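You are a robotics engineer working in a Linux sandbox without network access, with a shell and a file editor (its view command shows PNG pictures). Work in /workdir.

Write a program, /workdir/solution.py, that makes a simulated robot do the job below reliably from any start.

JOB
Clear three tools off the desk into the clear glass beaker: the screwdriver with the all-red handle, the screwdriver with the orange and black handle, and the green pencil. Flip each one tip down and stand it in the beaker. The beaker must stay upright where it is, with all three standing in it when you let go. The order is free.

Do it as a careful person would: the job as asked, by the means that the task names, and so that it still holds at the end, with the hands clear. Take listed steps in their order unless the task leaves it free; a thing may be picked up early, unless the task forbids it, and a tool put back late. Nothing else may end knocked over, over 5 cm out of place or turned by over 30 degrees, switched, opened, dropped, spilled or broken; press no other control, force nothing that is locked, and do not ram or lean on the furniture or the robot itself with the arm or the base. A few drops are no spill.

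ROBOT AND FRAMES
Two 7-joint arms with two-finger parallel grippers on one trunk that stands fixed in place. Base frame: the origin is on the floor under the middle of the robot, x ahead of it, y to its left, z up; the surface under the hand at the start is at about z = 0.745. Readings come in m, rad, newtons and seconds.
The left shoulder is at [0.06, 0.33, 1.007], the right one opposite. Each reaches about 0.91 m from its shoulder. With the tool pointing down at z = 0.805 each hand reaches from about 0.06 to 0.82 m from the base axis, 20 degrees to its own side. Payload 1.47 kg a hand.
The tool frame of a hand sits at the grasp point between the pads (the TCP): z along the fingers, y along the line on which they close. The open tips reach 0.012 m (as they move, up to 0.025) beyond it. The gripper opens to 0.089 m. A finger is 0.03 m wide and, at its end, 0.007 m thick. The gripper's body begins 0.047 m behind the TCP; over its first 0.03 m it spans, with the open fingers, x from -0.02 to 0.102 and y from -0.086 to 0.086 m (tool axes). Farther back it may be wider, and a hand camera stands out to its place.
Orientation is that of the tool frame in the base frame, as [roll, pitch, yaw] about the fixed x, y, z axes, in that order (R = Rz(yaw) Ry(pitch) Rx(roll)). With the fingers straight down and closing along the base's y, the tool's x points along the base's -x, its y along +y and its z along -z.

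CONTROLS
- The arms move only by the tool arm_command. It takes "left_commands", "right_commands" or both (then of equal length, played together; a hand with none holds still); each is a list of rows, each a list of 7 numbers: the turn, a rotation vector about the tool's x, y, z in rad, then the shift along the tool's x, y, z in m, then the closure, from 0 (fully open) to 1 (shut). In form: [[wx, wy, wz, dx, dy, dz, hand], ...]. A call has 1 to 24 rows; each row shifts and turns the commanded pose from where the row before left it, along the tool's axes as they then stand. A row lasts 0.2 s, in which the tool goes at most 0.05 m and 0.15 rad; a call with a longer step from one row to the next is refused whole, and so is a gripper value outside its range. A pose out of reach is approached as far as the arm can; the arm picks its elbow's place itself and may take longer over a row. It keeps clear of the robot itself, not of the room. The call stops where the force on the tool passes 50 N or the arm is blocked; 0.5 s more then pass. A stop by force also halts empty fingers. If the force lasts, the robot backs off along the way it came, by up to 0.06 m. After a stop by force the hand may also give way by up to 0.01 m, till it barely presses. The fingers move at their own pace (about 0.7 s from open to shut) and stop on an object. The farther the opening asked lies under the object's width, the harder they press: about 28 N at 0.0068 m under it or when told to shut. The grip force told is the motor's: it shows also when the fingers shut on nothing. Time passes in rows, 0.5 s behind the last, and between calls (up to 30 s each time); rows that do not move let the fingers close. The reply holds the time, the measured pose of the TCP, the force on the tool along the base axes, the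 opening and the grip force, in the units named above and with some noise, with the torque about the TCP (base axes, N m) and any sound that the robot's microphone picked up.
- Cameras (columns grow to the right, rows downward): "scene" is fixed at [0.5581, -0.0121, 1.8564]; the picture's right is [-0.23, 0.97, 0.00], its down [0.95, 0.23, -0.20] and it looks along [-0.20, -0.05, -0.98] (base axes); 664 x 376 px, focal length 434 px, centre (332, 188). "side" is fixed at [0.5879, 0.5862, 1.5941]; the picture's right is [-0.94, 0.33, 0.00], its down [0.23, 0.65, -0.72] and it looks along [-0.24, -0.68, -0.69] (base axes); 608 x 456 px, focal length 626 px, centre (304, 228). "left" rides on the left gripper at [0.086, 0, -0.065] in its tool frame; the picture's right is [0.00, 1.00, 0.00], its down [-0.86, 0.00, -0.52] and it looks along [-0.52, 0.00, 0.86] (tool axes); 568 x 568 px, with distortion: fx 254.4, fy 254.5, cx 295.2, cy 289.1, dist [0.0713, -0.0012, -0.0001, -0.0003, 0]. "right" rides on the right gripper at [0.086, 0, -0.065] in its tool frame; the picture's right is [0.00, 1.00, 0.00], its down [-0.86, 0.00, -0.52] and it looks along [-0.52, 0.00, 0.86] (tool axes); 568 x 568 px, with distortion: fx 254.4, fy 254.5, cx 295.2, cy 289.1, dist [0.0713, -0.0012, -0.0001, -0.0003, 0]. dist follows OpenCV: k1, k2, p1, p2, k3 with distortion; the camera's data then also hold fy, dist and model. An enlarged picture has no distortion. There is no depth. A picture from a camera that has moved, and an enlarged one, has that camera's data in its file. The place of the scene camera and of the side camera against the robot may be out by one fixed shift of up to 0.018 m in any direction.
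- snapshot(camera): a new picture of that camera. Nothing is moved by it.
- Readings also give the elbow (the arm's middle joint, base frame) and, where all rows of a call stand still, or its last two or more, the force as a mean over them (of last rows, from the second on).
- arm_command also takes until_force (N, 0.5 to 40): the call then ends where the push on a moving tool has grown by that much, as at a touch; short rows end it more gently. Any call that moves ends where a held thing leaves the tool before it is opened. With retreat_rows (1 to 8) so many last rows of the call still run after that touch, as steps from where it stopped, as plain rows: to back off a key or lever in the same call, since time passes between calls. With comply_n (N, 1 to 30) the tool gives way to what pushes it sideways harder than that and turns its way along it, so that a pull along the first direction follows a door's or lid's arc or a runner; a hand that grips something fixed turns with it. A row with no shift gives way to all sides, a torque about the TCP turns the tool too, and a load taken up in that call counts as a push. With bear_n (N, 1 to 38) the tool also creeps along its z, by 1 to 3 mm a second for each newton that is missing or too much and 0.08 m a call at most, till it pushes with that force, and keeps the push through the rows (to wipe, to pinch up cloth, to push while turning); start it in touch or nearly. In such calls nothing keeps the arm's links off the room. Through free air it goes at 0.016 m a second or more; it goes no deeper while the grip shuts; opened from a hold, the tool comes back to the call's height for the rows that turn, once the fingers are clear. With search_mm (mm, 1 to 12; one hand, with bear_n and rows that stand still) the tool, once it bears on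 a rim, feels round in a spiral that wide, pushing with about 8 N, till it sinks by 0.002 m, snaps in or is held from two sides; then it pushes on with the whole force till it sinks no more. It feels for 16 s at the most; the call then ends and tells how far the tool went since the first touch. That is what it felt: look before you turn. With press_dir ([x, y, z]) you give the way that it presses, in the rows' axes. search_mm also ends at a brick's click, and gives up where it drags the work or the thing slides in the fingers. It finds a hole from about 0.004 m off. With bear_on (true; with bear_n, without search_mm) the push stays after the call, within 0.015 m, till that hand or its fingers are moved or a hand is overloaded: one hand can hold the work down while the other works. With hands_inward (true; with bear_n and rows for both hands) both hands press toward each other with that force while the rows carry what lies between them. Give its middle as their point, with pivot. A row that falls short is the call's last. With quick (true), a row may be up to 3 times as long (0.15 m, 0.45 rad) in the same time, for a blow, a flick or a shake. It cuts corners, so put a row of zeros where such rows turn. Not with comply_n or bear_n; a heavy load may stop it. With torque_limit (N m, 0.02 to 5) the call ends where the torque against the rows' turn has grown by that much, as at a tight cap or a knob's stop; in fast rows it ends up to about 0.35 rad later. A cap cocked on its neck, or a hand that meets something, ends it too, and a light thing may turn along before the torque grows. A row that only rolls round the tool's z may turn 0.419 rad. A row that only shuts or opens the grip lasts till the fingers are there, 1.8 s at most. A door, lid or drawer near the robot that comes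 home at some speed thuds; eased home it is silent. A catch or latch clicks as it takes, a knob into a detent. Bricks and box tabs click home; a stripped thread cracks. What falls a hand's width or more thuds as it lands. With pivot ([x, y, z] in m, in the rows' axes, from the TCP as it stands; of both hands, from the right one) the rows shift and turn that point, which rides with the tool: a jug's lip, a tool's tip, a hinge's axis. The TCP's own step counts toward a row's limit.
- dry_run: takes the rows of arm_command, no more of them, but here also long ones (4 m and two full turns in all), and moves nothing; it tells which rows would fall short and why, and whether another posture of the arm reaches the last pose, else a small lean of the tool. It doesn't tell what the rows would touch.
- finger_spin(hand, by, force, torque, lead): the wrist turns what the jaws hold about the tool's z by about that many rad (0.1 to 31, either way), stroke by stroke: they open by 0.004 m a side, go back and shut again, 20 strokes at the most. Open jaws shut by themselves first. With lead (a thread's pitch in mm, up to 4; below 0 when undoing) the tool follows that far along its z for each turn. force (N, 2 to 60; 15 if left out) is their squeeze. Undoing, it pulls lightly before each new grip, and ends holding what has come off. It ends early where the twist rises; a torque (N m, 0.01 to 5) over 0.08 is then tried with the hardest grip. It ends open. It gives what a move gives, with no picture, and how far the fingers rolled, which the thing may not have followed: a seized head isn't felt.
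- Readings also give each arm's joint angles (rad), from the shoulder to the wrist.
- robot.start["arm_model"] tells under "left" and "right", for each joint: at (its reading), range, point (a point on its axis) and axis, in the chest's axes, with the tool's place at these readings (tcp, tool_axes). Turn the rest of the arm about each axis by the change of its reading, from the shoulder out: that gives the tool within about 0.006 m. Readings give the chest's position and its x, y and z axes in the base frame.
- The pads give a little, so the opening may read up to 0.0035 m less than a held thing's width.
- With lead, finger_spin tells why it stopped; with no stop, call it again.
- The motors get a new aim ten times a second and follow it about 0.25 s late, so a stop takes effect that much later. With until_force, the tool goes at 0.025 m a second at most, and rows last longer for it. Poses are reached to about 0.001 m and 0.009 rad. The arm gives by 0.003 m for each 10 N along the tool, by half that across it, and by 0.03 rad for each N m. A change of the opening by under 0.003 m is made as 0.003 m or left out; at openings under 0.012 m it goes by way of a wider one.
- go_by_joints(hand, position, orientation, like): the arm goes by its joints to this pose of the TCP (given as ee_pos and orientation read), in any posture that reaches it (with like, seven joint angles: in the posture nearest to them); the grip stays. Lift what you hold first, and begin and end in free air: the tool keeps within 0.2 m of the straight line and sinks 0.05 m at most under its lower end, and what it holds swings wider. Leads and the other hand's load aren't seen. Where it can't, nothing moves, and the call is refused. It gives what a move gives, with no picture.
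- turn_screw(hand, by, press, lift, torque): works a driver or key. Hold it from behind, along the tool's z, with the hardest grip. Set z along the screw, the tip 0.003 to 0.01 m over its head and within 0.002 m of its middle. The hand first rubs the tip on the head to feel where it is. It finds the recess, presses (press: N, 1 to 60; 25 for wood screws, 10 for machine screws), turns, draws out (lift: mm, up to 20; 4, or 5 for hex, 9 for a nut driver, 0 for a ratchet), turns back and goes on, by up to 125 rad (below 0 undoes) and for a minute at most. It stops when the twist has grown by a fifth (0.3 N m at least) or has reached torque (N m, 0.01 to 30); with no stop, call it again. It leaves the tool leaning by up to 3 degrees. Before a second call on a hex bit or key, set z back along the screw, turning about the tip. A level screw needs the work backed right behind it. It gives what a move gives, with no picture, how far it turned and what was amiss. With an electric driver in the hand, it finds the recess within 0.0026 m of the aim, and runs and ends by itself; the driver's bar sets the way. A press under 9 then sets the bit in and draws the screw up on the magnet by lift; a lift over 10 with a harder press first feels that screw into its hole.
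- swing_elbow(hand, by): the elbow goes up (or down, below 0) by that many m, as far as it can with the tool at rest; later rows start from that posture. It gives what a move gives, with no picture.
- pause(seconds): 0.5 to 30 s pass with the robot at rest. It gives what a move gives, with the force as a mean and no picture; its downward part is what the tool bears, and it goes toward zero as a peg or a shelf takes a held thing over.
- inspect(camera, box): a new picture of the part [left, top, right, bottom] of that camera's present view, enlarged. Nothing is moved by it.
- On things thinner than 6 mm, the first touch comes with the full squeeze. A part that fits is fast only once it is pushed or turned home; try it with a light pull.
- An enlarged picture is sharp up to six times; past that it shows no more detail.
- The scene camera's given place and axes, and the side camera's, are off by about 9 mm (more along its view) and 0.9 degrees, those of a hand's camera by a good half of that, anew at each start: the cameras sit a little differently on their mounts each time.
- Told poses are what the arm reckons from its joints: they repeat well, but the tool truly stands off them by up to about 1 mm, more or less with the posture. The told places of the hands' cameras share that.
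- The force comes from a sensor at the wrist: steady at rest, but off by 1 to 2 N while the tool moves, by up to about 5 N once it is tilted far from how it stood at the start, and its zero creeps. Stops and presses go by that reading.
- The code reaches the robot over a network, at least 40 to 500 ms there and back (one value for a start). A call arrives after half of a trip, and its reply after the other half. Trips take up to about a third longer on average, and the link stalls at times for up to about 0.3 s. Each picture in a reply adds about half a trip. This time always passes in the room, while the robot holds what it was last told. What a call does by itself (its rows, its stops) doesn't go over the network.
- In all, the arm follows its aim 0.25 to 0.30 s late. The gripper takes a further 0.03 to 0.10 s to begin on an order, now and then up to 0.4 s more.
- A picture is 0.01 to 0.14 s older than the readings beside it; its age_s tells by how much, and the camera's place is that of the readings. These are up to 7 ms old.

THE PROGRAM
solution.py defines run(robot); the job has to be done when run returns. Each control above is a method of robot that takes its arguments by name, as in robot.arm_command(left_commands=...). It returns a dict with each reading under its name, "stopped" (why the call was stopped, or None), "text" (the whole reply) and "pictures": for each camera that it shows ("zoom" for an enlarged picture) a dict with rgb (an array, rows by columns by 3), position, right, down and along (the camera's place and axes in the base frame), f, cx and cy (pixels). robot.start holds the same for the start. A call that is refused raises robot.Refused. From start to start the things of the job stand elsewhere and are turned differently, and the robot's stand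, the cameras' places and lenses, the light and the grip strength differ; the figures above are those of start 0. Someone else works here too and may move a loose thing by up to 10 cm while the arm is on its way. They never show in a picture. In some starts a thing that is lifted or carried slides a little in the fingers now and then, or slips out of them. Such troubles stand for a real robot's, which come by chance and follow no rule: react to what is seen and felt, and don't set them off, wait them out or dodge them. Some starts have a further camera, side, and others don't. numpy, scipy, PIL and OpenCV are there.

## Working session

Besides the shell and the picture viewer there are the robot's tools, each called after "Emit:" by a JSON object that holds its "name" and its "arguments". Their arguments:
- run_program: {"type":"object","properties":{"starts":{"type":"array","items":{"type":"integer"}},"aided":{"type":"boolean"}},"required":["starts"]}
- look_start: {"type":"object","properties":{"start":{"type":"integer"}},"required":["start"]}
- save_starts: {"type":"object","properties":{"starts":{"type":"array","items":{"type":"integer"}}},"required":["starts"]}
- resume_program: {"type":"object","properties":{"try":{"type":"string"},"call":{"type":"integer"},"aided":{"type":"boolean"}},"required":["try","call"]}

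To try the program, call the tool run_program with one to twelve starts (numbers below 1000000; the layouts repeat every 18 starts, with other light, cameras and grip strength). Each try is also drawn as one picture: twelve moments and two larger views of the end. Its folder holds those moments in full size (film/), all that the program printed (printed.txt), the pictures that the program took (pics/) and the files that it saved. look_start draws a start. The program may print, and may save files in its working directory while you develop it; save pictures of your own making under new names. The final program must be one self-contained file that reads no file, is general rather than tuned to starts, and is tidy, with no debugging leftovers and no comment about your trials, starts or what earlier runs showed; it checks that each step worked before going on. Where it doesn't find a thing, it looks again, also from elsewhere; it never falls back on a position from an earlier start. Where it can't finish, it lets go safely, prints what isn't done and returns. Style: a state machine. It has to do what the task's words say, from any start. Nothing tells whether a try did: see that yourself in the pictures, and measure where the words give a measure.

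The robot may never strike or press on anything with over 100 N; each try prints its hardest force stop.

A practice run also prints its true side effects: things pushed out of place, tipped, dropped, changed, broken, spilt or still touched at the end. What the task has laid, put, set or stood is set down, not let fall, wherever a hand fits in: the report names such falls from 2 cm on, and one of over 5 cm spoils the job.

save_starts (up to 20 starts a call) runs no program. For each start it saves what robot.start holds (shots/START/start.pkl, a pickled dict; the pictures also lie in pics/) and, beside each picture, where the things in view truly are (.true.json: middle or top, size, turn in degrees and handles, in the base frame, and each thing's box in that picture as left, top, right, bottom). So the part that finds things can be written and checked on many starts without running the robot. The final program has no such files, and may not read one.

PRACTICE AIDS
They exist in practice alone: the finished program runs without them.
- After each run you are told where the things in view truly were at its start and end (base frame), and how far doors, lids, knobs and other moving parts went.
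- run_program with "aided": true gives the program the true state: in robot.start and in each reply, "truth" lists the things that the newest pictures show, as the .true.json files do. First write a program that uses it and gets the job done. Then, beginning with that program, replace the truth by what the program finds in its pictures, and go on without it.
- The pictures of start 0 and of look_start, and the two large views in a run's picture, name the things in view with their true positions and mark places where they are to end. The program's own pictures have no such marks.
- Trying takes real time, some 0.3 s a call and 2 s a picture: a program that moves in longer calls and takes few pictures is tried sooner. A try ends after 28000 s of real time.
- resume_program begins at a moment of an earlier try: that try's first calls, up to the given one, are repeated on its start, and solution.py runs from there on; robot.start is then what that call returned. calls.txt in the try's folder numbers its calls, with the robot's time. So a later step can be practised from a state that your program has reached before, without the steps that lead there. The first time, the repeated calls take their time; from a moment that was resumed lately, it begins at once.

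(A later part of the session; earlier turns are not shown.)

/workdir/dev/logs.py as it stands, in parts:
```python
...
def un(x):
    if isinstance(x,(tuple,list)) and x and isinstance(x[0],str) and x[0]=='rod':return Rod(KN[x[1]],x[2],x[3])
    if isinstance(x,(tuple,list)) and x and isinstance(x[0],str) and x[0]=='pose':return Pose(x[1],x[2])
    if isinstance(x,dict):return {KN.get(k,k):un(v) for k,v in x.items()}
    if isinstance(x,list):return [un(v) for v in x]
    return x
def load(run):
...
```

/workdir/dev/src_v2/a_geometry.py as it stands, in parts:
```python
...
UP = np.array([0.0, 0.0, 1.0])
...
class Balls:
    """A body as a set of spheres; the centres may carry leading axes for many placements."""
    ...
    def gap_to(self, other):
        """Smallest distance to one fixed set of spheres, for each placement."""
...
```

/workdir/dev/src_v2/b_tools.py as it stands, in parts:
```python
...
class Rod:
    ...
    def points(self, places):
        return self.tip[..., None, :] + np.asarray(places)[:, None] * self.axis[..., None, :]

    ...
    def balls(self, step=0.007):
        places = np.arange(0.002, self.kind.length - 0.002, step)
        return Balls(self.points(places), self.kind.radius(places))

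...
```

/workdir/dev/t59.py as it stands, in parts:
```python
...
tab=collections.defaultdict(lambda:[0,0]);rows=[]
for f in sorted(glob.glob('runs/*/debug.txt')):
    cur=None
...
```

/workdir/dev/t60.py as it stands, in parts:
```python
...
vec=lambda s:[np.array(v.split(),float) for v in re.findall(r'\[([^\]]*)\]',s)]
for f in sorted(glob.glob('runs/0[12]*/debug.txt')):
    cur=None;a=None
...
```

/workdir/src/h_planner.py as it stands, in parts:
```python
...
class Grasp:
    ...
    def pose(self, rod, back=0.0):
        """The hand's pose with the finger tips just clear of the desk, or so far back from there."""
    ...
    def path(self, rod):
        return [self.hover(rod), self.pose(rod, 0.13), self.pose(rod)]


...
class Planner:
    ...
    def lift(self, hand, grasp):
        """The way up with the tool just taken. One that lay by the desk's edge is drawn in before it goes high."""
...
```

Emit:
{"name": "run_program", "arguments": {"starts": [2013,2014,2015,2016,2017,2018]}}

```text
start 2013: the program ran to its end; ended at 523 s after 280 calls; force stops 0; side effects: none; picture: runs/029_start2013/film.png
truly, at the start (base frame, m): insulated screwdriver middle [0.678, -0.185, 0.755], turned 103.0 degrees; glass beaker middle [0.408, -0.041, 0.8], turned -10.0 degrees; cross screwdriver middle [0.252, -0.014, 0.76], turned 136.0 degrees; pencil middle [0.31, -0.261, 0.749], turned 55.0 degrees; speaker plug middle [0.478, 0.13, 0.752], turned -177.0 degrees; speaker lead middle [0.524, -0.015, 0.748]; amplifier cord middle [0.611, -0.028, 0.768]; dummy load middle [0.558, 0.21, 0.781], turned -90.0 degrees; fuse cap middle [0.544, -0.45, 0.896], turned -91.0 degrees; note pad middle [0.738, 0.022, 0.857], turned -121.0 degrees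; rectifier valve middle [0.587, -0.347, 0.833], turned -91.0 degrees; amplifier power switch middle [0.539, -0.507, 0.886], turned to -18.0 degrees (shut -18.0, open 18.0)
truly, at the end (base frame, m): insulated screwdriver middle [0.4, -0.055, 0.843], turned 87.0 degrees; glass beaker middle [0.408, -0.041, 0.8], turned -10.0 degrees; cross screwdriver middle [0.41, -0.028, 0.849], turned -80.0 degrees; pencil middle [0.423, -0.042, 0.83], turned 163.0 degrees; amplifier standby switch middle [0.538, -0.534, 0.892], turned to 18.0 degrees (shut -18.0, open 18.0); amplifier power switch middle [0.539, -0.507, 0.886], turned to -18.0 degrees (shut -18.0, open 18.0); fuse cap middle [0.544, -0.45, 0.896], turned -91.0 degrees; right power valve retainer middle [0.57, -0.474, 0.857], turned to -0.0 degrees (shut 0.0, open 14.0); spare preamp valve middle [0.535, 0.545, 0.798], turned -90.0 degrees; spare rectifier valve middle [0.53, 0.66, 0.815], turned -90.0 degrees; valve shield middle [0.582, -0.567, 0.836], turned -91.0 degrees; power valve middle [0.584, -0.483, 0.831], turned -91.0 degrees; valve shield middle [0.581, -0.613, 0.836], turned -91.0 degrees; power valve middle [0.586, -0.413, 0.831], turned -91.0 degrees; valve rack middle [0.515, 0.6, 0.756], turned -90.0 degrees; valve shield middle [0.58, -0.658, 0.836], turned -91.0 degrees
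truly, parts that move: amplifier power switch turns from -18 (shut) to 18 (open) degrees: -18 at the start, -18 to -18 on the way, -18 at the end; amplifier standby switch turns from -18 (shut) to 18 (open) degrees: 18 at the start, 18 to 18 on the way, 18 at the end; bench outlet switch turns from -12 (shut) to 12 (open) degrees: -12 at the start, -12 to -12 on the way, -12 at the end; test button slides from 0 (shut) to 2 (open) mm: -0 at the start, -0 to -0 on the way, -0 at the end; reverb knob turns from -140 (shut) to 140 (open) degrees: -50 at the start, -50 to -50 on the way, -50 at the end; bass knob turns from -140 (shut) to 140 (open) degrees: -50 at the start, -50 to -50 on the way, -50 at the end; rectifier retainer turns from 0 (shut) to 14 (open) degrees: -0 at the start, -0 to -0 on the way, -0 at the end; left power valve retainer turns from 0 (shut) to 14 (open) degrees: -0 at the start, -0 to -0 on the way, -0 at the end
take: the fingers did not shut on the green pencil
All three tools stand tip down in the beaker.

start 2014: the program ran to its end; ended at 540 s after 296 calls; force stops 0; side effects: none; picture: runs/029_start2014/film.png
truly, at the start (base frame, m): insulated screwdriver middle [0.678, -0.135, 0.755], turned 103.0 degrees; glass beaker middle [0.385, -0.118, 0.8], turned 99.0 degrees; cross screwdriver middle [0.324, 0.235, 0.76], turned -170.0 degrees; pencil middle [0.363, -0.212, 0.749], turned 173.0 degrees; speaker plug middle [0.478, 0.18, 0.752], turned -177.0 degrees; speaker lead middle [0.524, 0.035, 0.748]; rectifier retainer middle [0.573, -0.288, 0.857], turned to -0.0 degrees (shut 0.0, open 14.0); fuse cap middle [0.544, -0.4, 0.896], turned -91.0 degrees; dummy load middle [0.558, 0.26, 0.781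], turned -90.0 degrees; amplifier cord middle [0.611, 0.022, 0.768]; rectifier valve middle [0.587, -0.297, 0.833], turned -91.0 degrees; note pad middle [0.738, 0.072, 0.857], turned -121.0 degrees; amplifier power switch middle [0.539, -0.457, 0.886], turned to -18.0 degrees (shut -18.0, open 18.0); power valve middle [0.586, -0.363, 0.831], turned -91.0 degrees; amplifier standby switch middle [0.538, -0.484, 0.892], turned to 18.0 degrees (shut -18.0, open 18.0); pine block middle [0.651, -0.265, 0.815], turned -94.0 degrees
truly, at the end (base frame, m): insulated screwdriver middle [0.374, -0.128, 0.842], turned -8.0 degrees; glass beaker middle [0.385, -0.118, 0.8], turned 99.0 degrees; cross screwdriver middle [0.399, -0.104, 0.846], turned -133.0 degrees; pencil middle [0.401, -0.115, 0.831], turned 162.0 degrees; amplifier standby switch middle [0.538, -0.484, 0.892], turned to 18.0 degrees (shut -18.0, open 18.0); amplifier power switch middle [0.539, -0.457, 0.886], turned to -18.0 degrees (shut -18.0, open 18.0); fuse cap middle [0.544, -0.4, 0.896], turned -91.0 degrees; spare preamp valve middle [0.535, 0.595, 0.798], turned -90.0 degrees; valve shield middle [0.582, -0.517, 0.836], turned -91.0 degrees; valve shield middle [0.581, -0.563, 0.836], turned -91.0 degrees; valve shield middle [0.58, -0.608, 0.836], turned -91.0 degrees; power valve middle [0.584, -0.433, 0.831], turned -91.0 degrees; amplifier chassis middle [0.636, -0.531, 0.858], turned -91.0 degrees; valve rack middle [0.515, 0.65, 0.756], turned -90.0 degrees; valve shield middle [0.578, -0.694, 0.836], turned -91.0 degrees; power valve middle [0.586, -0.363, 0.831], turned -91.0 degrees
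truly, parts that move: rectifier retainer turns from 0 (shut) to 14 (open) degrees: -0 at the start, -0 to -0 on the way, -0 at the end; amplifier power switch turns from -18 (shut) to 18 (open) degrees: -18 at the start, -18 to -18 on the way, -18 at the end; amplifier standby switch turns from -18 (shut) to 18 (open) degrees: 18 at the start, 18 to 18 on the way, 18 at the end; bench outlet switch turns from -12 (shut) to 12 (open) degrees: -12 at the start, -12 to -12 on the way, -12 at the end; reverb knob turns from -140 (shut) to 140 (open) degrees: -50 at the start, -50 to -50 on the way, -50 at the end; bass knob turns from -140 (shut) to 140 (open) degrees: -50 at the start, -50 to -50 on the way, -50 at the end; right power valve retainer turns from 0 (shut) to 14 (open) degrees: -0 at the start, -0 to -0 on the way, -0 at the end; left power valve retainer turns from 0 (shut) to 14 (open) degrees: -0 at the start, -0 to -0 on the way, -0 at the end
take: the green pencil is not seen under the hand
All three tools stand tip down in the beaker.

start 2015: the program ran to its end; ended at 483 s after 296 calls; force stops 0; side effects: none; picture: runs/029_start2015/film.png
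truly, at the start (base frame, m): insulated screwdriver middle [0.728, -0.185, 0.755], turned 103.0 degrees; glass beaker middle [0.411, -0.045, 0.8], turned 26.0 degrees; cross screwdriver middle [0.329, 0.3, 0.76], turned -123.0 degrees; pencil middle [0.308, -0.145, 0.749], turned 179.0 degrees; rectifier retainer middle [0.623, -0.338, 0.857], turned to -0.0 degrees (shut 0.0, open 14.0); fuse cap middle [0.594, -0.45, 0.896], turned -91.0 degrees; rectifier valve middle [0.637, -0.347, 0.833], turned -91.0 degrees; power valve middle [0.636, -0.413, 0.831], turned -91.0 degrees; amplifier power switch middle [0.589, -0.507, 0.886], turned to -18.0 degrees (shut -18.0, open 18.0); pine block middle [0.701, -0.315, 0.815], turned -94.0 degrees; speaker lead middle [0.574, -0.015, 0.748]; amplifier standby switch middle [0.588, -0.534, 0.892], turned to 18.0 degrees (shut -18.0, open 18.0); speaker plug middle [0.528, 0.13, 0.752], turned -177.0 degrees; power valve middle [0.634, -0.483, 0.831], turned -91.0 degrees; amplifier cord middle [0.661, -0.028, 0.768]
truly, at the end (base frame, m): insulated screwdriver middle [0.398, -0.034, 0.843], turned -80.0 degrees; glass beaker middle [0.411, -0.045, 0.8], turned 26.0 degrees; cross screwdriver middle [0.422, -0.029, 0.847], turned -97.0 degrees; pencil middle [0.427, -0.039, 0.831], turned 167.0 degrees; amplifier standby switch middle [0.588, -0.534, 0.892], turned to 18.0 degrees (shut -18.0, open 18.0); amplifier power switch middle [0.589, -0.507, 0.886], turned to -18.0 degrees (shut -18.0, open 18.0); fuse cap middle [0.594, -0.45, 0.896], turned -91.0 degrees; spare preamp valve middle [0.585, 0.545, 0.798], turned -90.0 degrees; spare rectifier valve middle [0.58, 0.66, 0.815], turned -90.0 degrees
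truly, parts that move: rectifier retainer turns from 0 (shut) to 14 (open) degrees: -0 at the start, -0 to -0 on the way, -0 at the end; amplifier power switch turns from -18 (shut) to 18 (open) degrees: -18 at the start, -18 to -18 on the way, -18 at the end; amplifier standby switch turns from -18 (shut) to 18 (open) degrees: 18 at the start, 18 to 18 on the way, 18 at the end; bench outlet switch turns from -12 (shut) to 12 (open) degrees: -12 at the start, -12 to -12 on the way, -12 at the end; left power valve retainer turns from 0 (shut) to 14 (open) degrees: -0 at the start, -0 to -0 on the way, -0 at the end; reverb knob turns from -140 (shut) to 140 (open) degrees: -50 at the start, -50 to -50 on the way, -50 at the end; test button slides from 0 (shut) to 2 (open) mm: -0 at the start, -0 to -0 on the way, -0 at the end; right power valve retainer turns from 0 (shut) to 14 (open) degrees: -0 at the start, -0 to -0 on the way, -0 at the end
lift: the left hand did not get through (stopped in row 15 (left hand): the held thing left the tool; the commanded pose is now the measured one)
The green pencil has slipped out of the fingers.
All three tools stand tip down in the beaker.

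start 2016: the program ran to its end; ended at 468 s after 251 calls; force stops 0; side effects: none; picture: runs/029_start2016/film.png
truly, at the start (base frame, m): insulated screwdriver middle [0.678, -0.235, 0.755], turned 103.0 degrees; glass beaker middle [0.395, -0.194, 0.8], turned -78.0 degrees; cross screwdriver middle [0.375, 0.113, 0.76], turned -135.0 degrees; pencil middle [0.263, -0.079, 0.749], turned 136.0 degrees; fuse cap middle [0.544, -0.5, 0.896], turned -91.0 degrees; speaker plug middle [0.478, 0.08, 0.752], turned -177.0 degrees; dummy load middle [0.558, 0.16, 0.781], turned -90.0 degrees; rectifier valve middle [0.587, -0.397, 0.833], turned -91.0 degrees; amplifier power switch middle [0.539, -0.557, 0.886], turned to -18.0 degrees (shut -18.0, open 18.0); speaker lead middle [0.524, -0.065, 0.748]; power valve middle [0.586, -0.463, 0.831], turned -91.0 degrees; amplifier standby switch middle [0.538, -0.584, 0.892], turned to 18.0 degrees (shut -18.0, open 18.0); amplifier cord middle [0.611, -0.078, 0.768]; pine block middle [0.651, -0.365, 0.815], turned -94.0 degrees; note pad middle [0.738, -0.028, 0.857], turned -121.0 degrees; power valve middle [0.584, -0.533, 0.831], turned -91.0 degrees
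truly, at the end (base frame, m): insulated screwdriver middle [0.383, -0.204, 0.843], turned -85.0 degrees; glass beaker middle [0.395, -0.194, 0.8], turned -78.0 degrees; cross screwdriver middle [0.408, -0.179, 0.846], turned -125.0 degrees; pencil middle [0.412, -0.19, 0.831], turned 165.0 degrees; fuse cap middle [0.544, -0.5, 0.896], turned -91.0 degrees; amplifier standby switch middle [0.538, -0.584, 0.892], turned to 18.0 degrees (shut -18.0, open 18.0); amplifier power switch middle [0.539, -0.557, 0.886], turned to -18.0 degrees (shut -18.0, open 18.0); right power valve retainer middle [0.57, -0.524, 0.857], turned to -0.0 degrees (shut 0.0, open 14.0); spare rectifier valve middle [0.53, 0.61, 0.815], turned -90.0 degrees; spare preamp valve middle [0.535, 0.495, 0.798], turned -90.0 degrees; spare power valve middle [0.53, 0.67, 0.817], turned -90.0 degrees; power valve middle [0.584, -0.533, 0.831], turned -91.0 degrees; power valve middle [0.586, -0.463, 0.831], turned -91.0 degrees; valve shield middle [0.582, -0.617, 0.836], turned -91.0 degrees; valve rack middle [0.515, 0.55, 0.756], turned -90.0 degrees; rectifier valve middle [0.587, -0.397, 0.833], turned -91.0 degrees
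truly, parts that move: amplifier power switch turns from -18 (shut) to 18 (open) degrees: -18 at the start, -18 to -18 on the way, -18 at the end; amplifier standby switch turns from -18 (shut) to 18 (open) degrees: 18 at the start, 18 to 18 on the way, 18 at the end; bench outlet switch turns from -12 (shut) to 12 (open) degrees: -12 at the start, -12 to -12 on the way, -12 at the end; test button slides from 0 (shut) to 2 (open) mm: -0 at the start, -0 to -0 on the way, -0 at the end; reverb knob turns from -140 (shut) to 140 (open) degrees: -50 at the start, -50 to -50 on the way, -50 at the end; rectifier retainer turns from 0 (shut) to 14 (open) degrees: -0 at the start, -0 to -0 on the way, -0 at the end; left power valve retainer turns from 0 (shut) to 14 (open) degrees: -0 at the start, -0 to -0 on the way, -0 at the end; right power valve retainer turns from 0 (shut) to 14 (open) degrees: -0 at the start, -0 to -0 on the way, -0 at the end
All three tools stand tip down in the beaker.

start 2017: the program ran to its end; ended at 974 s after 500 calls; force stops 0; side effects: driver on the floor; picture: runs/029_start2017/film.png
truly, at the start (base frame, m): insulated screwdriver middle [0.728, -0.185, 0.755], turned 103.0 degrees; glass beaker middle [0.475, 0.024, 0.8], turned -179.0 degrees; cross screwdriver middle [0.404, 0.361, 0.76], turned -73.0 degrees; pencil middle [0.388, -0.129, 0.749], turned -19.0 degrees; rectifier retainer middle [0.623, -0.338, 0.857], turned to -0.0 degrees (shut 0.0, open 14.0); speaker plug middle [0.528, 0.13, 0.752], turned -177.0 degrees; dummy load middle [0.608, 0.21, 0.781], turned -90.0 degrees; fuse cap middle [0.594, -0.45, 0.896], turned -91.0 degrees; rectifier valve middle [0.637, -0.347, 0.833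], turned -91.0 degrees; left power valve retainer middle [0.622, -0.404, 0.857], turned to -0.0 degrees (shut 0.0, open 14.0); power valve middle [0.636, -0.413, 0.831], turned -91.0 degrees; pine block middle [0.701, -0.315, 0.815], turned -94.0 degrees; speaker lead middle [0.574, -0.015, 0.748]; amplifier power switch middle [0.589, -0.507, 0.886], turned to -18.0 degrees (shut -18.0, open 18.0); right power valve retainer middle [0.62, -0.474, 0.857], turned to -0.0 degrees (shut 0.0, open 14.0); amplifier plug middle [0.705, 0.322, 0.793], turned -90.0 degrees
truly, at the end (base frame, m): insulated screwdriver middle [0.463, 0.014, 0.842], turned 74.0 degrees; glass beaker middle [0.475, 0.024, 0.8], turned -179.0 degrees; cross screwdriver middle [0.263, 0.24, 0.013], turned 60.0 degrees; pencil middle [0.49, 0.027, 0.83], turned 174.0 degrees; fuse cap middle [0.594, -0.45, 0.896], turned -91.0 degrees; blackened fuse middle [0.537, 0.515, 0.779], turned -90.0 degrees; glass fuse middle [0.537, 0.56, 0.779], turned -90.0 degrees; spare preamp valve middle [0.585, 0.545, 0.798], turned -90.0 degrees; spare rectifier valve middle [0.58, 0.66, 0.815], turned -90.0 degrees
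truly, parts that move: rectifier retainer turns from 0 (shut) to 14 (open) degrees: -0 at the start, -0 to -0 on the way, -0 at the end; left power valve retainer turns from 0 (shut) to 14 (open) degrees: -0 at the start, -0 to -0 on the way, -0 at the end; amplifier power switch turns from -18 (shut) to 18 (open) degrees: -18 at the start, -18 to -18 on the way, -18 at the end; right power valve retainer turns from 0 (shut) to 14 (open) degrees: -0 at the start, -0 to -0 on the way, -0 at the end; amplifier standby switch turns from -18 (shut) to 18 (open) degrees: 18 at the start, 18 to 18 on the way, 18 at the end; bench outlet switch turns from -12 (shut) to 12 (open) degrees: -12 at the start, -12 to -12 on the way, -12 at the end; reverb knob turns from -140 (shut) to 140 (open) degrees: -50 at the start, -50 to -50 on the way, -50 at the end; test button slides from 0 (shut) to 2 (open) mm: -0 at the start, -0 to -0 on the way, -0 at the end
lift: the left hand did not get through (stopped in row 13 (left hand): the held thing left the tool; the commanded pose is now the measured one)
The orange and black screwdriver has slipped out of the fingers.
lift: the left hand did not get through (stopped in row 15 (left hand): the held thing left the tool; the commanded pose is now the measured one)
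The orange and black screwdriver has slipped out of the fingers.
reach: the orange and black screwdriver is not seen where it lay
Not done: the orange and black screwdriver was not found.

start 2018: the program ran to its end; ended at 575 s after 314 calls; force stops 0; side effects: none; picture: runs/029_start2018/film.png
truly, at the start (base frame, m): insulated screwdriver middle [0.678, -0.235, 0.755], turned 103.0 degrees; glass beaker middle [0.257, -0.124, 0.8], turned 103.0 degrees; cross screwdriver middle [0.273, 0.268, 0.76], turned 162.0 degrees; pencil middle [0.408, -0.129, 0.749], turned -71.0 degrees; speaker plug middle [0.478, 0.08, 0.752], turned -177.0 degrees; dummy load middle [0.558, 0.16, 0.781], turned -90.0 degrees; fuse cap middle [0.544, -0.5, 0.896], turned -91.0 degrees
truly, at the end (base frame, m): insulated screwdriver middle [0.245, -0.135, 0.842], turned 69.0 degrees; glass beaker middle [0.257, -0.124, 0.8], turned 103.0 degrees; cross screwdriver middle [0.257, -0.112, 0.849], turned -97.0 degrees; pencil middle [0.272, -0.122, 0.83], turned 167.0 degrees; fuse cap middle [0.544, -0.5, 0.896], turned -91.0 degrees; amplifier standby switch middle [0.538, -0.584, 0.892], turned to 18.0 degrees (shut -18.0, open 18.0); amplifier power switch middle [0.539, -0.557, 0.886], turned to -18.0 degrees (shut -18.0, open 18.0); right power valve retainer middle [0.57, -0.524, 0.857], turned to -0.0 degrees (shut 0.0, open 14.0); left power valve retainer middle [0.572, -0.454, 0.857], turned to -0.0 degrees (shut 0.0, open 14.0); spare rectifier valve middle [0.53, 0.61, 0.815], turned -90.0 degrees; spare preamp valve middle [0.535, 0.495, 0.798], turned -90.0 degrees; spare power valve middle [0.53, 0.67, 0.817], turned -90.0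 degrees; power valve middle [0.584, -0.533, 0.831], turned -91.0 degrees; power valve middle [0.586, -0.463, 0.831], turned -91.0 degrees; valve shield middle [0.582, -0.617, 0.836], turned -91.0 degrees; valve rack middle [0.515, 0.55, 0.756], turned -90.0 degrees
truly, parts that move: amplifier standby switch turns from -18 (shut) to 18 (open) degrees: 18 at the start, 18 to 18 on the way, 18 at the end; amplifier power switch turns from -18 (shut) to 18 (open) degrees: -18 at the start, -18 to -18 on the way, -18 at the end; bench outlet switch turns from -12 (shut) to 12 (open) degrees: -12 at the start, -12 to -12 on the way, -12 at the end; test button slides from 0 (shut) to 2 (open) mm: -0 at the start, -0 to -0 on the way, -0 at the end; reverb knob turns from -140 (shut) to 140 (open) degrees: -50 at the start, -50 to -50 on the way, -50 at the end; rectifier retainer turns from 0 (shut) to 14 (open) degrees: -0 at the start, -0 to -0 on the way, -0 at the end; left power valve retainer turns from 0 (shut) to 14 (open) degrees: -0 at the start, -0 to -0 on the way, -0 at the end; bass knob turns from -140 (shut) to 140 (open) degrees: -50 at the start, -50 to -50 on the way, -50 at the end
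carry: the right arm was stopped on its way (stopped (right hand): the held thing left the tool; the commanded pose is now the measured one)
The orange and black screwdriver has slipped out of the fingers.
lift: the left hand did not get through (stopped in row 8 (left hand): the held thing left the tool; the commanded pose is now the measured one)
The orange and black screwdriver has slipped out of the fingers.
All three tools stand tip down in the beaker.
```

```bash
cd /workdir; cat dev/raw.py; ls runs/029_start2017/pics | grep png | tr '\n' ' '; grep -n "" runs/029_start2017/calls.txt | cut -c1-150 | sed -n 75,215p | grep -v dry_run | grep -v pause
```

```text
exec(open('dev/logs.py').read())
def raw(run,gap=FULL_GAP):
    lens={h:Lens() for h in HANDS};out={}
    for f in sorted(f for f in glob.glob(f'runs/{run}/pics/*.png') if '/000_' not in f):
        d=json.load(open(f[:-3]+'json'));d['rgb']=np.array(Image.open(f).convert('RGB'));h=f.split('_')[-1][:-4]
        p=Picture(d,lens[h]);R=p.told.R@CAMERA_AXES_IN_HAND.T;p.pose=Pose(p.told.p-R@CAMERA_IN_HAND,R)
        p.own=in_view(gap).at(p.pose);p.hand=h;out[int(os.path.basename(f)[:3])]=p
    S=list(out.values())[:6];print('inliers',calibrate(S,list(lens.values())))
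    return out,S
000_left.png 000_right.png 000_scene.png 000_side.png 006_left.png 010_left.png 014_left.png 022_right.png 027_right.png 032_right.png 044_left.png 049_left.png 051_left.png 058_left.png 066_right.png 067_left.png 071_right.png 072_left.png 074_right.png 075_left.png 078_right.png 079_left.png 088_right.png 094_left.png 098_right.png 106_left.png 111_left.png 115_left.png 119_left.png 125_left.png 129_left.png 132_left.png 144_left.png 148_left.png 151_left.png 159_right.png 162_right.png 166_right.png 174_left.png 178_left.png 181_left.png 191_left.png 194_left.png 199_left.png 204_right.png 207_right.png 211_right.png 218_left.png 222_left.png 225_left.png 229_left.png 235_right.png 238_right.png 243_right.png 246_right.png 251_right.png 254_right.png 257_right.png 261_right.png 266_right.png 270_right.png 272_right.png 278_right.png 289_right.png 293_right.png 297_right.png 299_right.png 304_right.png 314_left.png 315_right.png 318_left.png 319_right.png 321_left.png 322_right.png 324_left.png 325_right.png 333_left.png 338_right.png 342_left.png 349_left.png 352_left.png 356_left.png 362_right.png 365_right.png 369_right.png 374_left.png 379_left.png 383_left.png 387_left.png 392_right.png 396_right.png 400_right.png 405_right.png 411_left.png 415_left.png 418_left.png 425_right.png 429_right.png 432_right.png 439_left.png 442_left.png 446_left.png 449_left.png 455_right.png 459_right.png 465_right.png 468_right.png 476_left.png 479_left.png 482_left.png 486_left.png 490_left.png 495_left.png 499_left.png 502_left.png 508_right.png 512_right.png 516_right.png 522_left.png 526_left.png 529_left.png 534_left.png 539_right.png 543_right.png 546_right.png 550_right.png 75:75 138.6 s snapshot
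76:76 140.2 s go_by_joints
79:79 142.8 s snapshot
80:80 146.6 s go_by_joints
83:83 150.8 s go_by_joints
86:86 153.5 s snapshot
87:87 155.7 s go_by_joints
90:90 158.4 s snapshot
91:91 160.1 s go_by_joints
94:94 162.8 s snapshot
95:95 164.4 s go_by_joints
97:97 166.0 s snapshot
98:98 170.2 s arm_command
99:99 173.0 s go_by_joints
102:102 175.6 s snapshot
104:104 178.0 s arm_command
105:105 181.8 s arm_command
106:106 182.0 s snapshot
107:107 185.0 s arm_command
108:108 185.3 s snapshot
109:109 187.7 s arm_command
110:110 189.0 s arm_command
111:111 191.4 s arm_command
112:112 194.4 s arm_command
114:114 196.7 s arm_command
115:115 198.3 s arm_command
116:116 199.5 s go_by_joints
119:119 202.2 s snapshot
120:120 205.8 s go_by_joints
122:122 207.3 s snapshot
123:123 211.2 s go_by_joints
125:125 212.7 s snapshot
126:126 214.7 s go_by_joints
129:129 218.8 s go_by_joints
132:132 221.5 s snapshot
133:133 225.2 s go_by_joints
135:135 226.6 s snapshot
136:136 230.5 s go_by_joints
138:138 232.0 s snapshot
139:139 247.8 s go_by_joints
141:141 250.4 s arm_command
142:142 252.0 s go_by_joints
145:145 254.7 s snapshot
147:147 257.2 s arm_command
148:148 260.7 s arm_command
149:149 260.9 s snapshot
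150:150 264.0 s arm_command
151:151 264.2 s snapshot
152:152 266.5 s arm_command
153:153 267.9 s arm_command
154:154 270.2 s arm_command
155:155 274.2 s arm_command
156:156 275.8 s arm_command
157:157 276.9 s go_by_joints
160:160 279.5 s snapshot
161:161 283.3 s go_by_joints
163:163 284.7 s snapshot
164:164 288.6 s go_by_joints
167:167 291.3 s snapshot
168:168 294.1 s go_by_joints
170:170 297.7 s go_by_joints
172:172 299.1 s snapshot
173:173 302.9 s go_by_joints
175:175 304.3 s snapshot
176:176 308.2 s go_by_joints
178:178 309.6 s snapshot
179:179 322.1 s go_by_joints
182:182 328.9 s go_by_joints
184:184 330.4 s snapshot
185:185 333.2 s go_by_joints
188:188 335.9 s snapshot
189:189 338.5 s go_by_joints
191:191 339.9 s snapshot
192:192 342.3 s go_by_joints
194:194 343.8 s snapshot
195:195 346.8 s go_by_joints
197:197 351.7 s go_by_joints
200:200 354.4 s snapshot
201:201 357.2 s go_by_joints
203:203 358.7 s snapshot
204:204 361.2 s go_by_joints
207:207 363.9 s snapshot
208:208 366.9 s go_by_joints
210:210 368.3 s snapshot
211:211 398.6 s go_by_joints
214:214 401.3 s snapshot
215:215 404.7 s go_by_joints
```

View /workdir/runs/029_start2017/film.png

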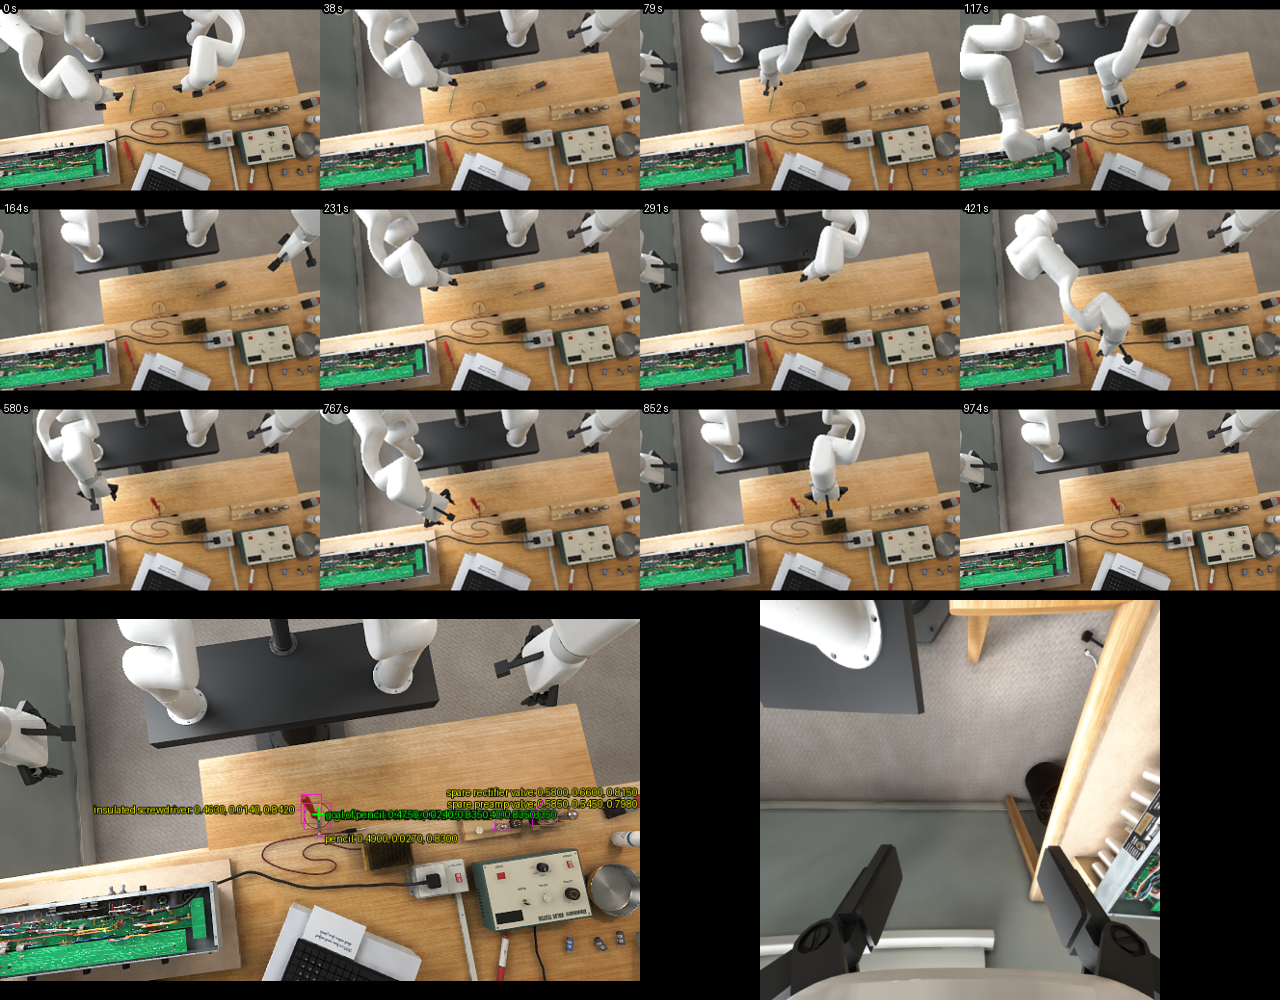

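```bash
cd /workdir; python3 - <<'E'
import cv2,numpy as np
d='runs/029_start2017/pics/'
n=['125_left','132_left','144_left','181_left','191_left','194_left','199_left','204_right']
ims=[cv2.putText(cv2.resize(cv2.imread(d+x+'.png'),(420,420)),x,(4,16),0,0.6,(0,255,255),2) for x in n]
cv2.imwrite('dev/m.png',np.vstack([np.hstack(ims[:4]),np.hstack(ims[4:])]))
E
```

```text
(no output)
```

View /workdir/dev/m.png

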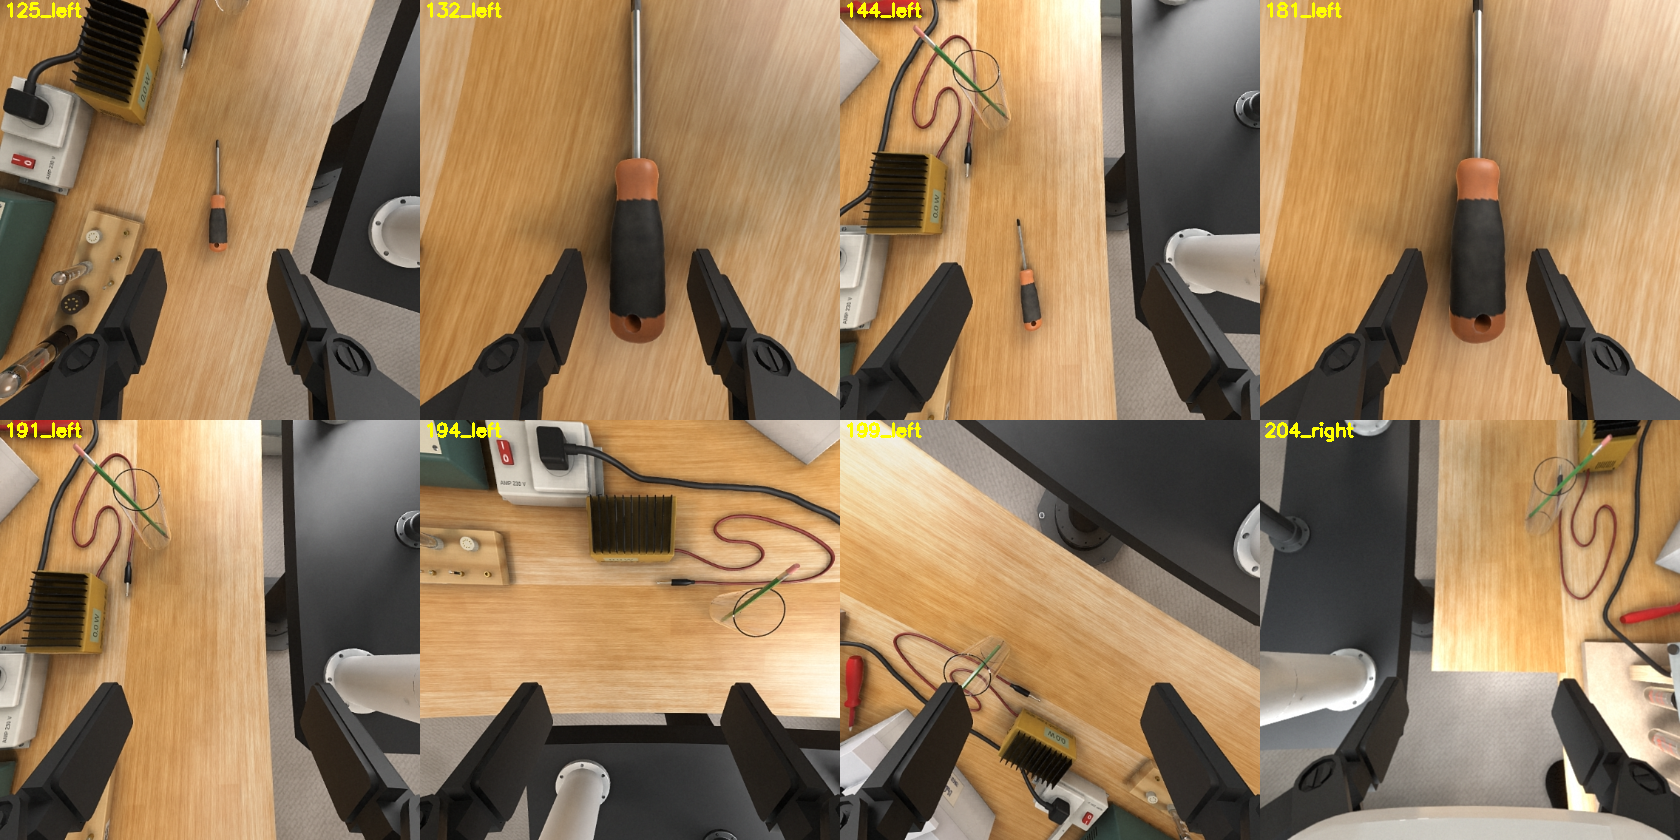

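```bash
cd /workdir; ls runs/029_start2013/pics | grep png | head -24 | tr '\n' ' '; python3 - <<'E'
import cv2,numpy as np,glob,os
f=sorted(x for x in glob.glob('runs/029_start2013/pics/*.png') if '/000_' not in x)
sel=[f[i] for i in (3,6,7,8,12,15,16,17)]
ims=[cv2.putText(cv2.resize(cv2.imread(x),(420,420)),os.path.basename(x),(4,16),0,0.6,(0,255,255),2) for x in sel]
cv2.imwrite('dev/m.png',np.vstack([np.hstack(ims[:4]),np.hstack(ims[4:])]))
E
```

```text
000_left.png 000_right.png 000_scene.png 000_side.png 010_left.png 015_left.png 019_left.png 029_right.png 033_right.png 037_right.png 045_right.png 050_right.png 053_right.png 071_left.png 076_left.png 080_left.png 088_right.png 092_right.png 095_right.png 101_right.png 106_right.png 108_right.png 114_right.png 123_left.png 
```

View /workdir/dev/m.png

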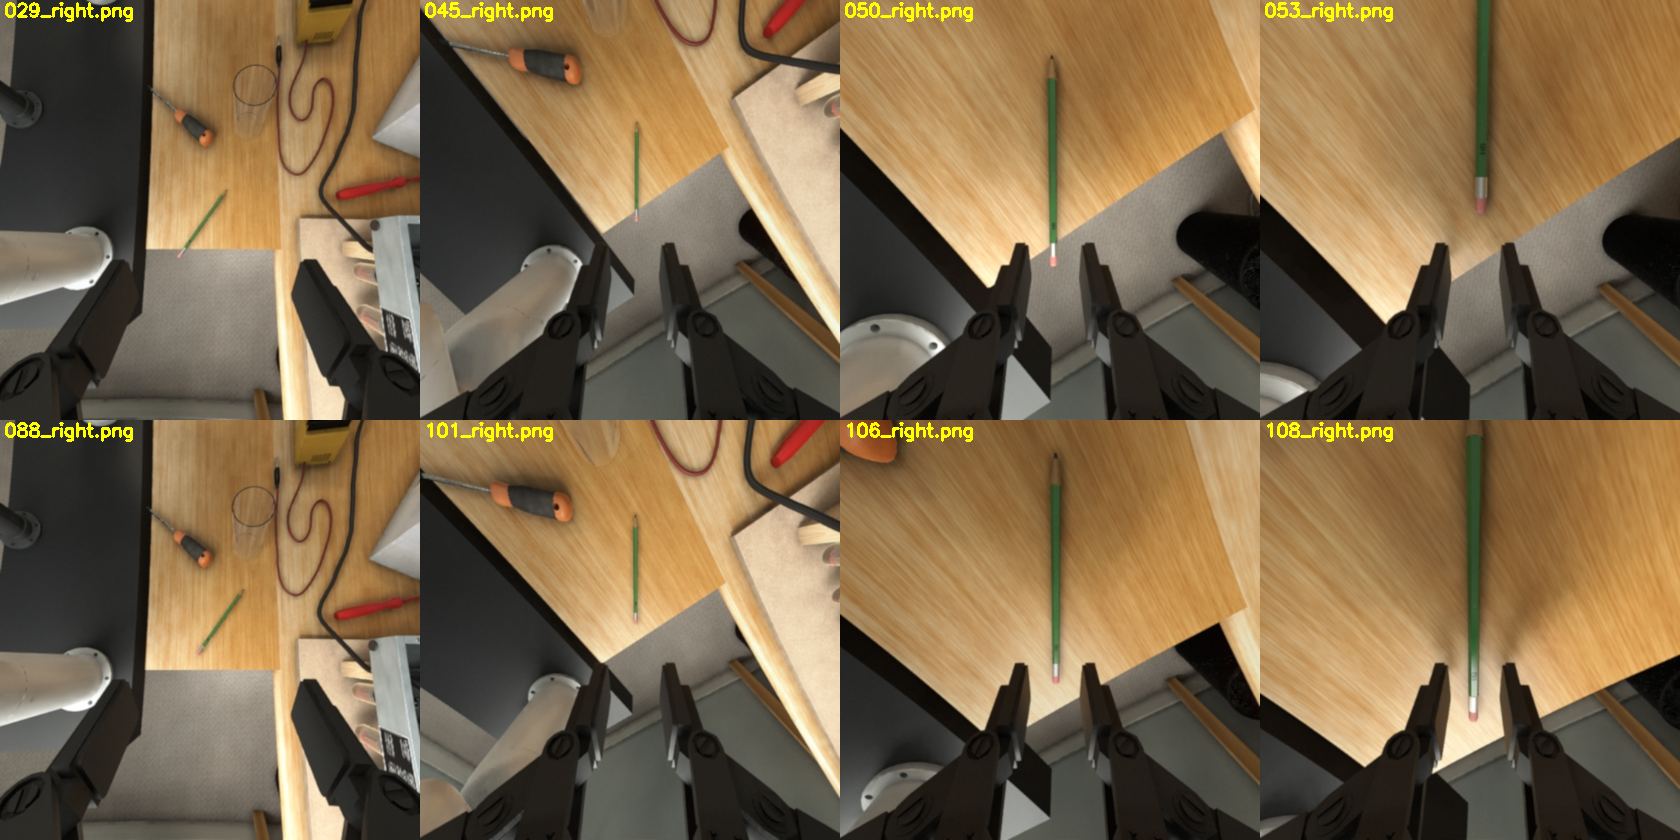

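```bash
cd /workdir; cat > dev/t61.py <<'E'
exec(open('dev/logs.py').read())
import re
for f in sorted(glob.glob('runs/*/debug.txt')):
    t=open(f).read()
    if 'TROUBLE lift' not in t or not os.path.exists(f.replace('debug.txt','log.pkl')):continue
    L=pickle.load(open(f.replace('debug.txt','log.pkl'),'rb'))
    if len(L[0])<10:continue
    rows=re.findall(r'TROUBLE lift.*?row (\d+)',t);k=0
    for i,(a,b) in enumerate(zip(L,L[1:])):
        if a[9]=='take' and b[9]=='survey' and L[i-1][9]=='take':
            ly=un(a[7]);pose=un(a[5])[a[2]][0];kind=min(ly,key=lambda k:ly[k].balls().gap_to(Balls(pose.p[None],np.zeros(1))))
            nxt=next((e for e in L[i+1:] if e[9]!='survey'),None)
            r0=ly[kind];r1=nxt and un(nxt[7]).get(kind)
            if not r1:print(f,kind.name[:3],'lost');continue
            d=r1.points([0.6*kind.length])[0]-r0.points([0.6*kind.length])[0]
            print(f.split('/')[1],kind.name[:3],'rows',rows,'along %.3f across %.3f turn %.0f'%(d@r0.axis,d@np.cross(UP,r0.axis),np.degrees(np.arccos(np.clip(r0.axis@r1.axis,-1,1)))))
E
python3 dev/t61.py
```

```text
010_start27 gre rows ['16'] along -0.014 across -0.047 turn 1
010_start27 ora rows ['16'] along -0.051 across -0.126 turn 29
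010_start29 ora rows ['7'] along -0.005 across -0.006 turn 3
011_start38 ora rows ['6'] along -0.008 across -0.010 turn 5
012_start51 gre rows ['5'] along 0.002 across -0.000 turn 0
012_start62 ora rows ['8'] along 0.025 across -0.016 turn 7
015_start66 gre rows ['16'] along 0.001 across -0.000 turn 1
016_start76 ora rows ['5'] along 0.003 across -0.028 turn 8
019_start91 gre rows ['16'] along 0.004 across -0.001 turn 1
019_start93 ora rows ['5'] along 0.003 across 0.004 turn 2
023_start112 gre rows ['5'] along 0.007 across 0.002 turn 0
runs/027_start123/debug.txt gre lost
028_start140 ora rows ['6', '9', '4'] along -0.002 across -0.038 turn 3
028_start140 ora rows ['6', '9', '4'] along 0.024 across 0.042 turn 1
028_start140 ora rows ['6', '9', '4'] along -0.022 across 0.064 turn 24
```

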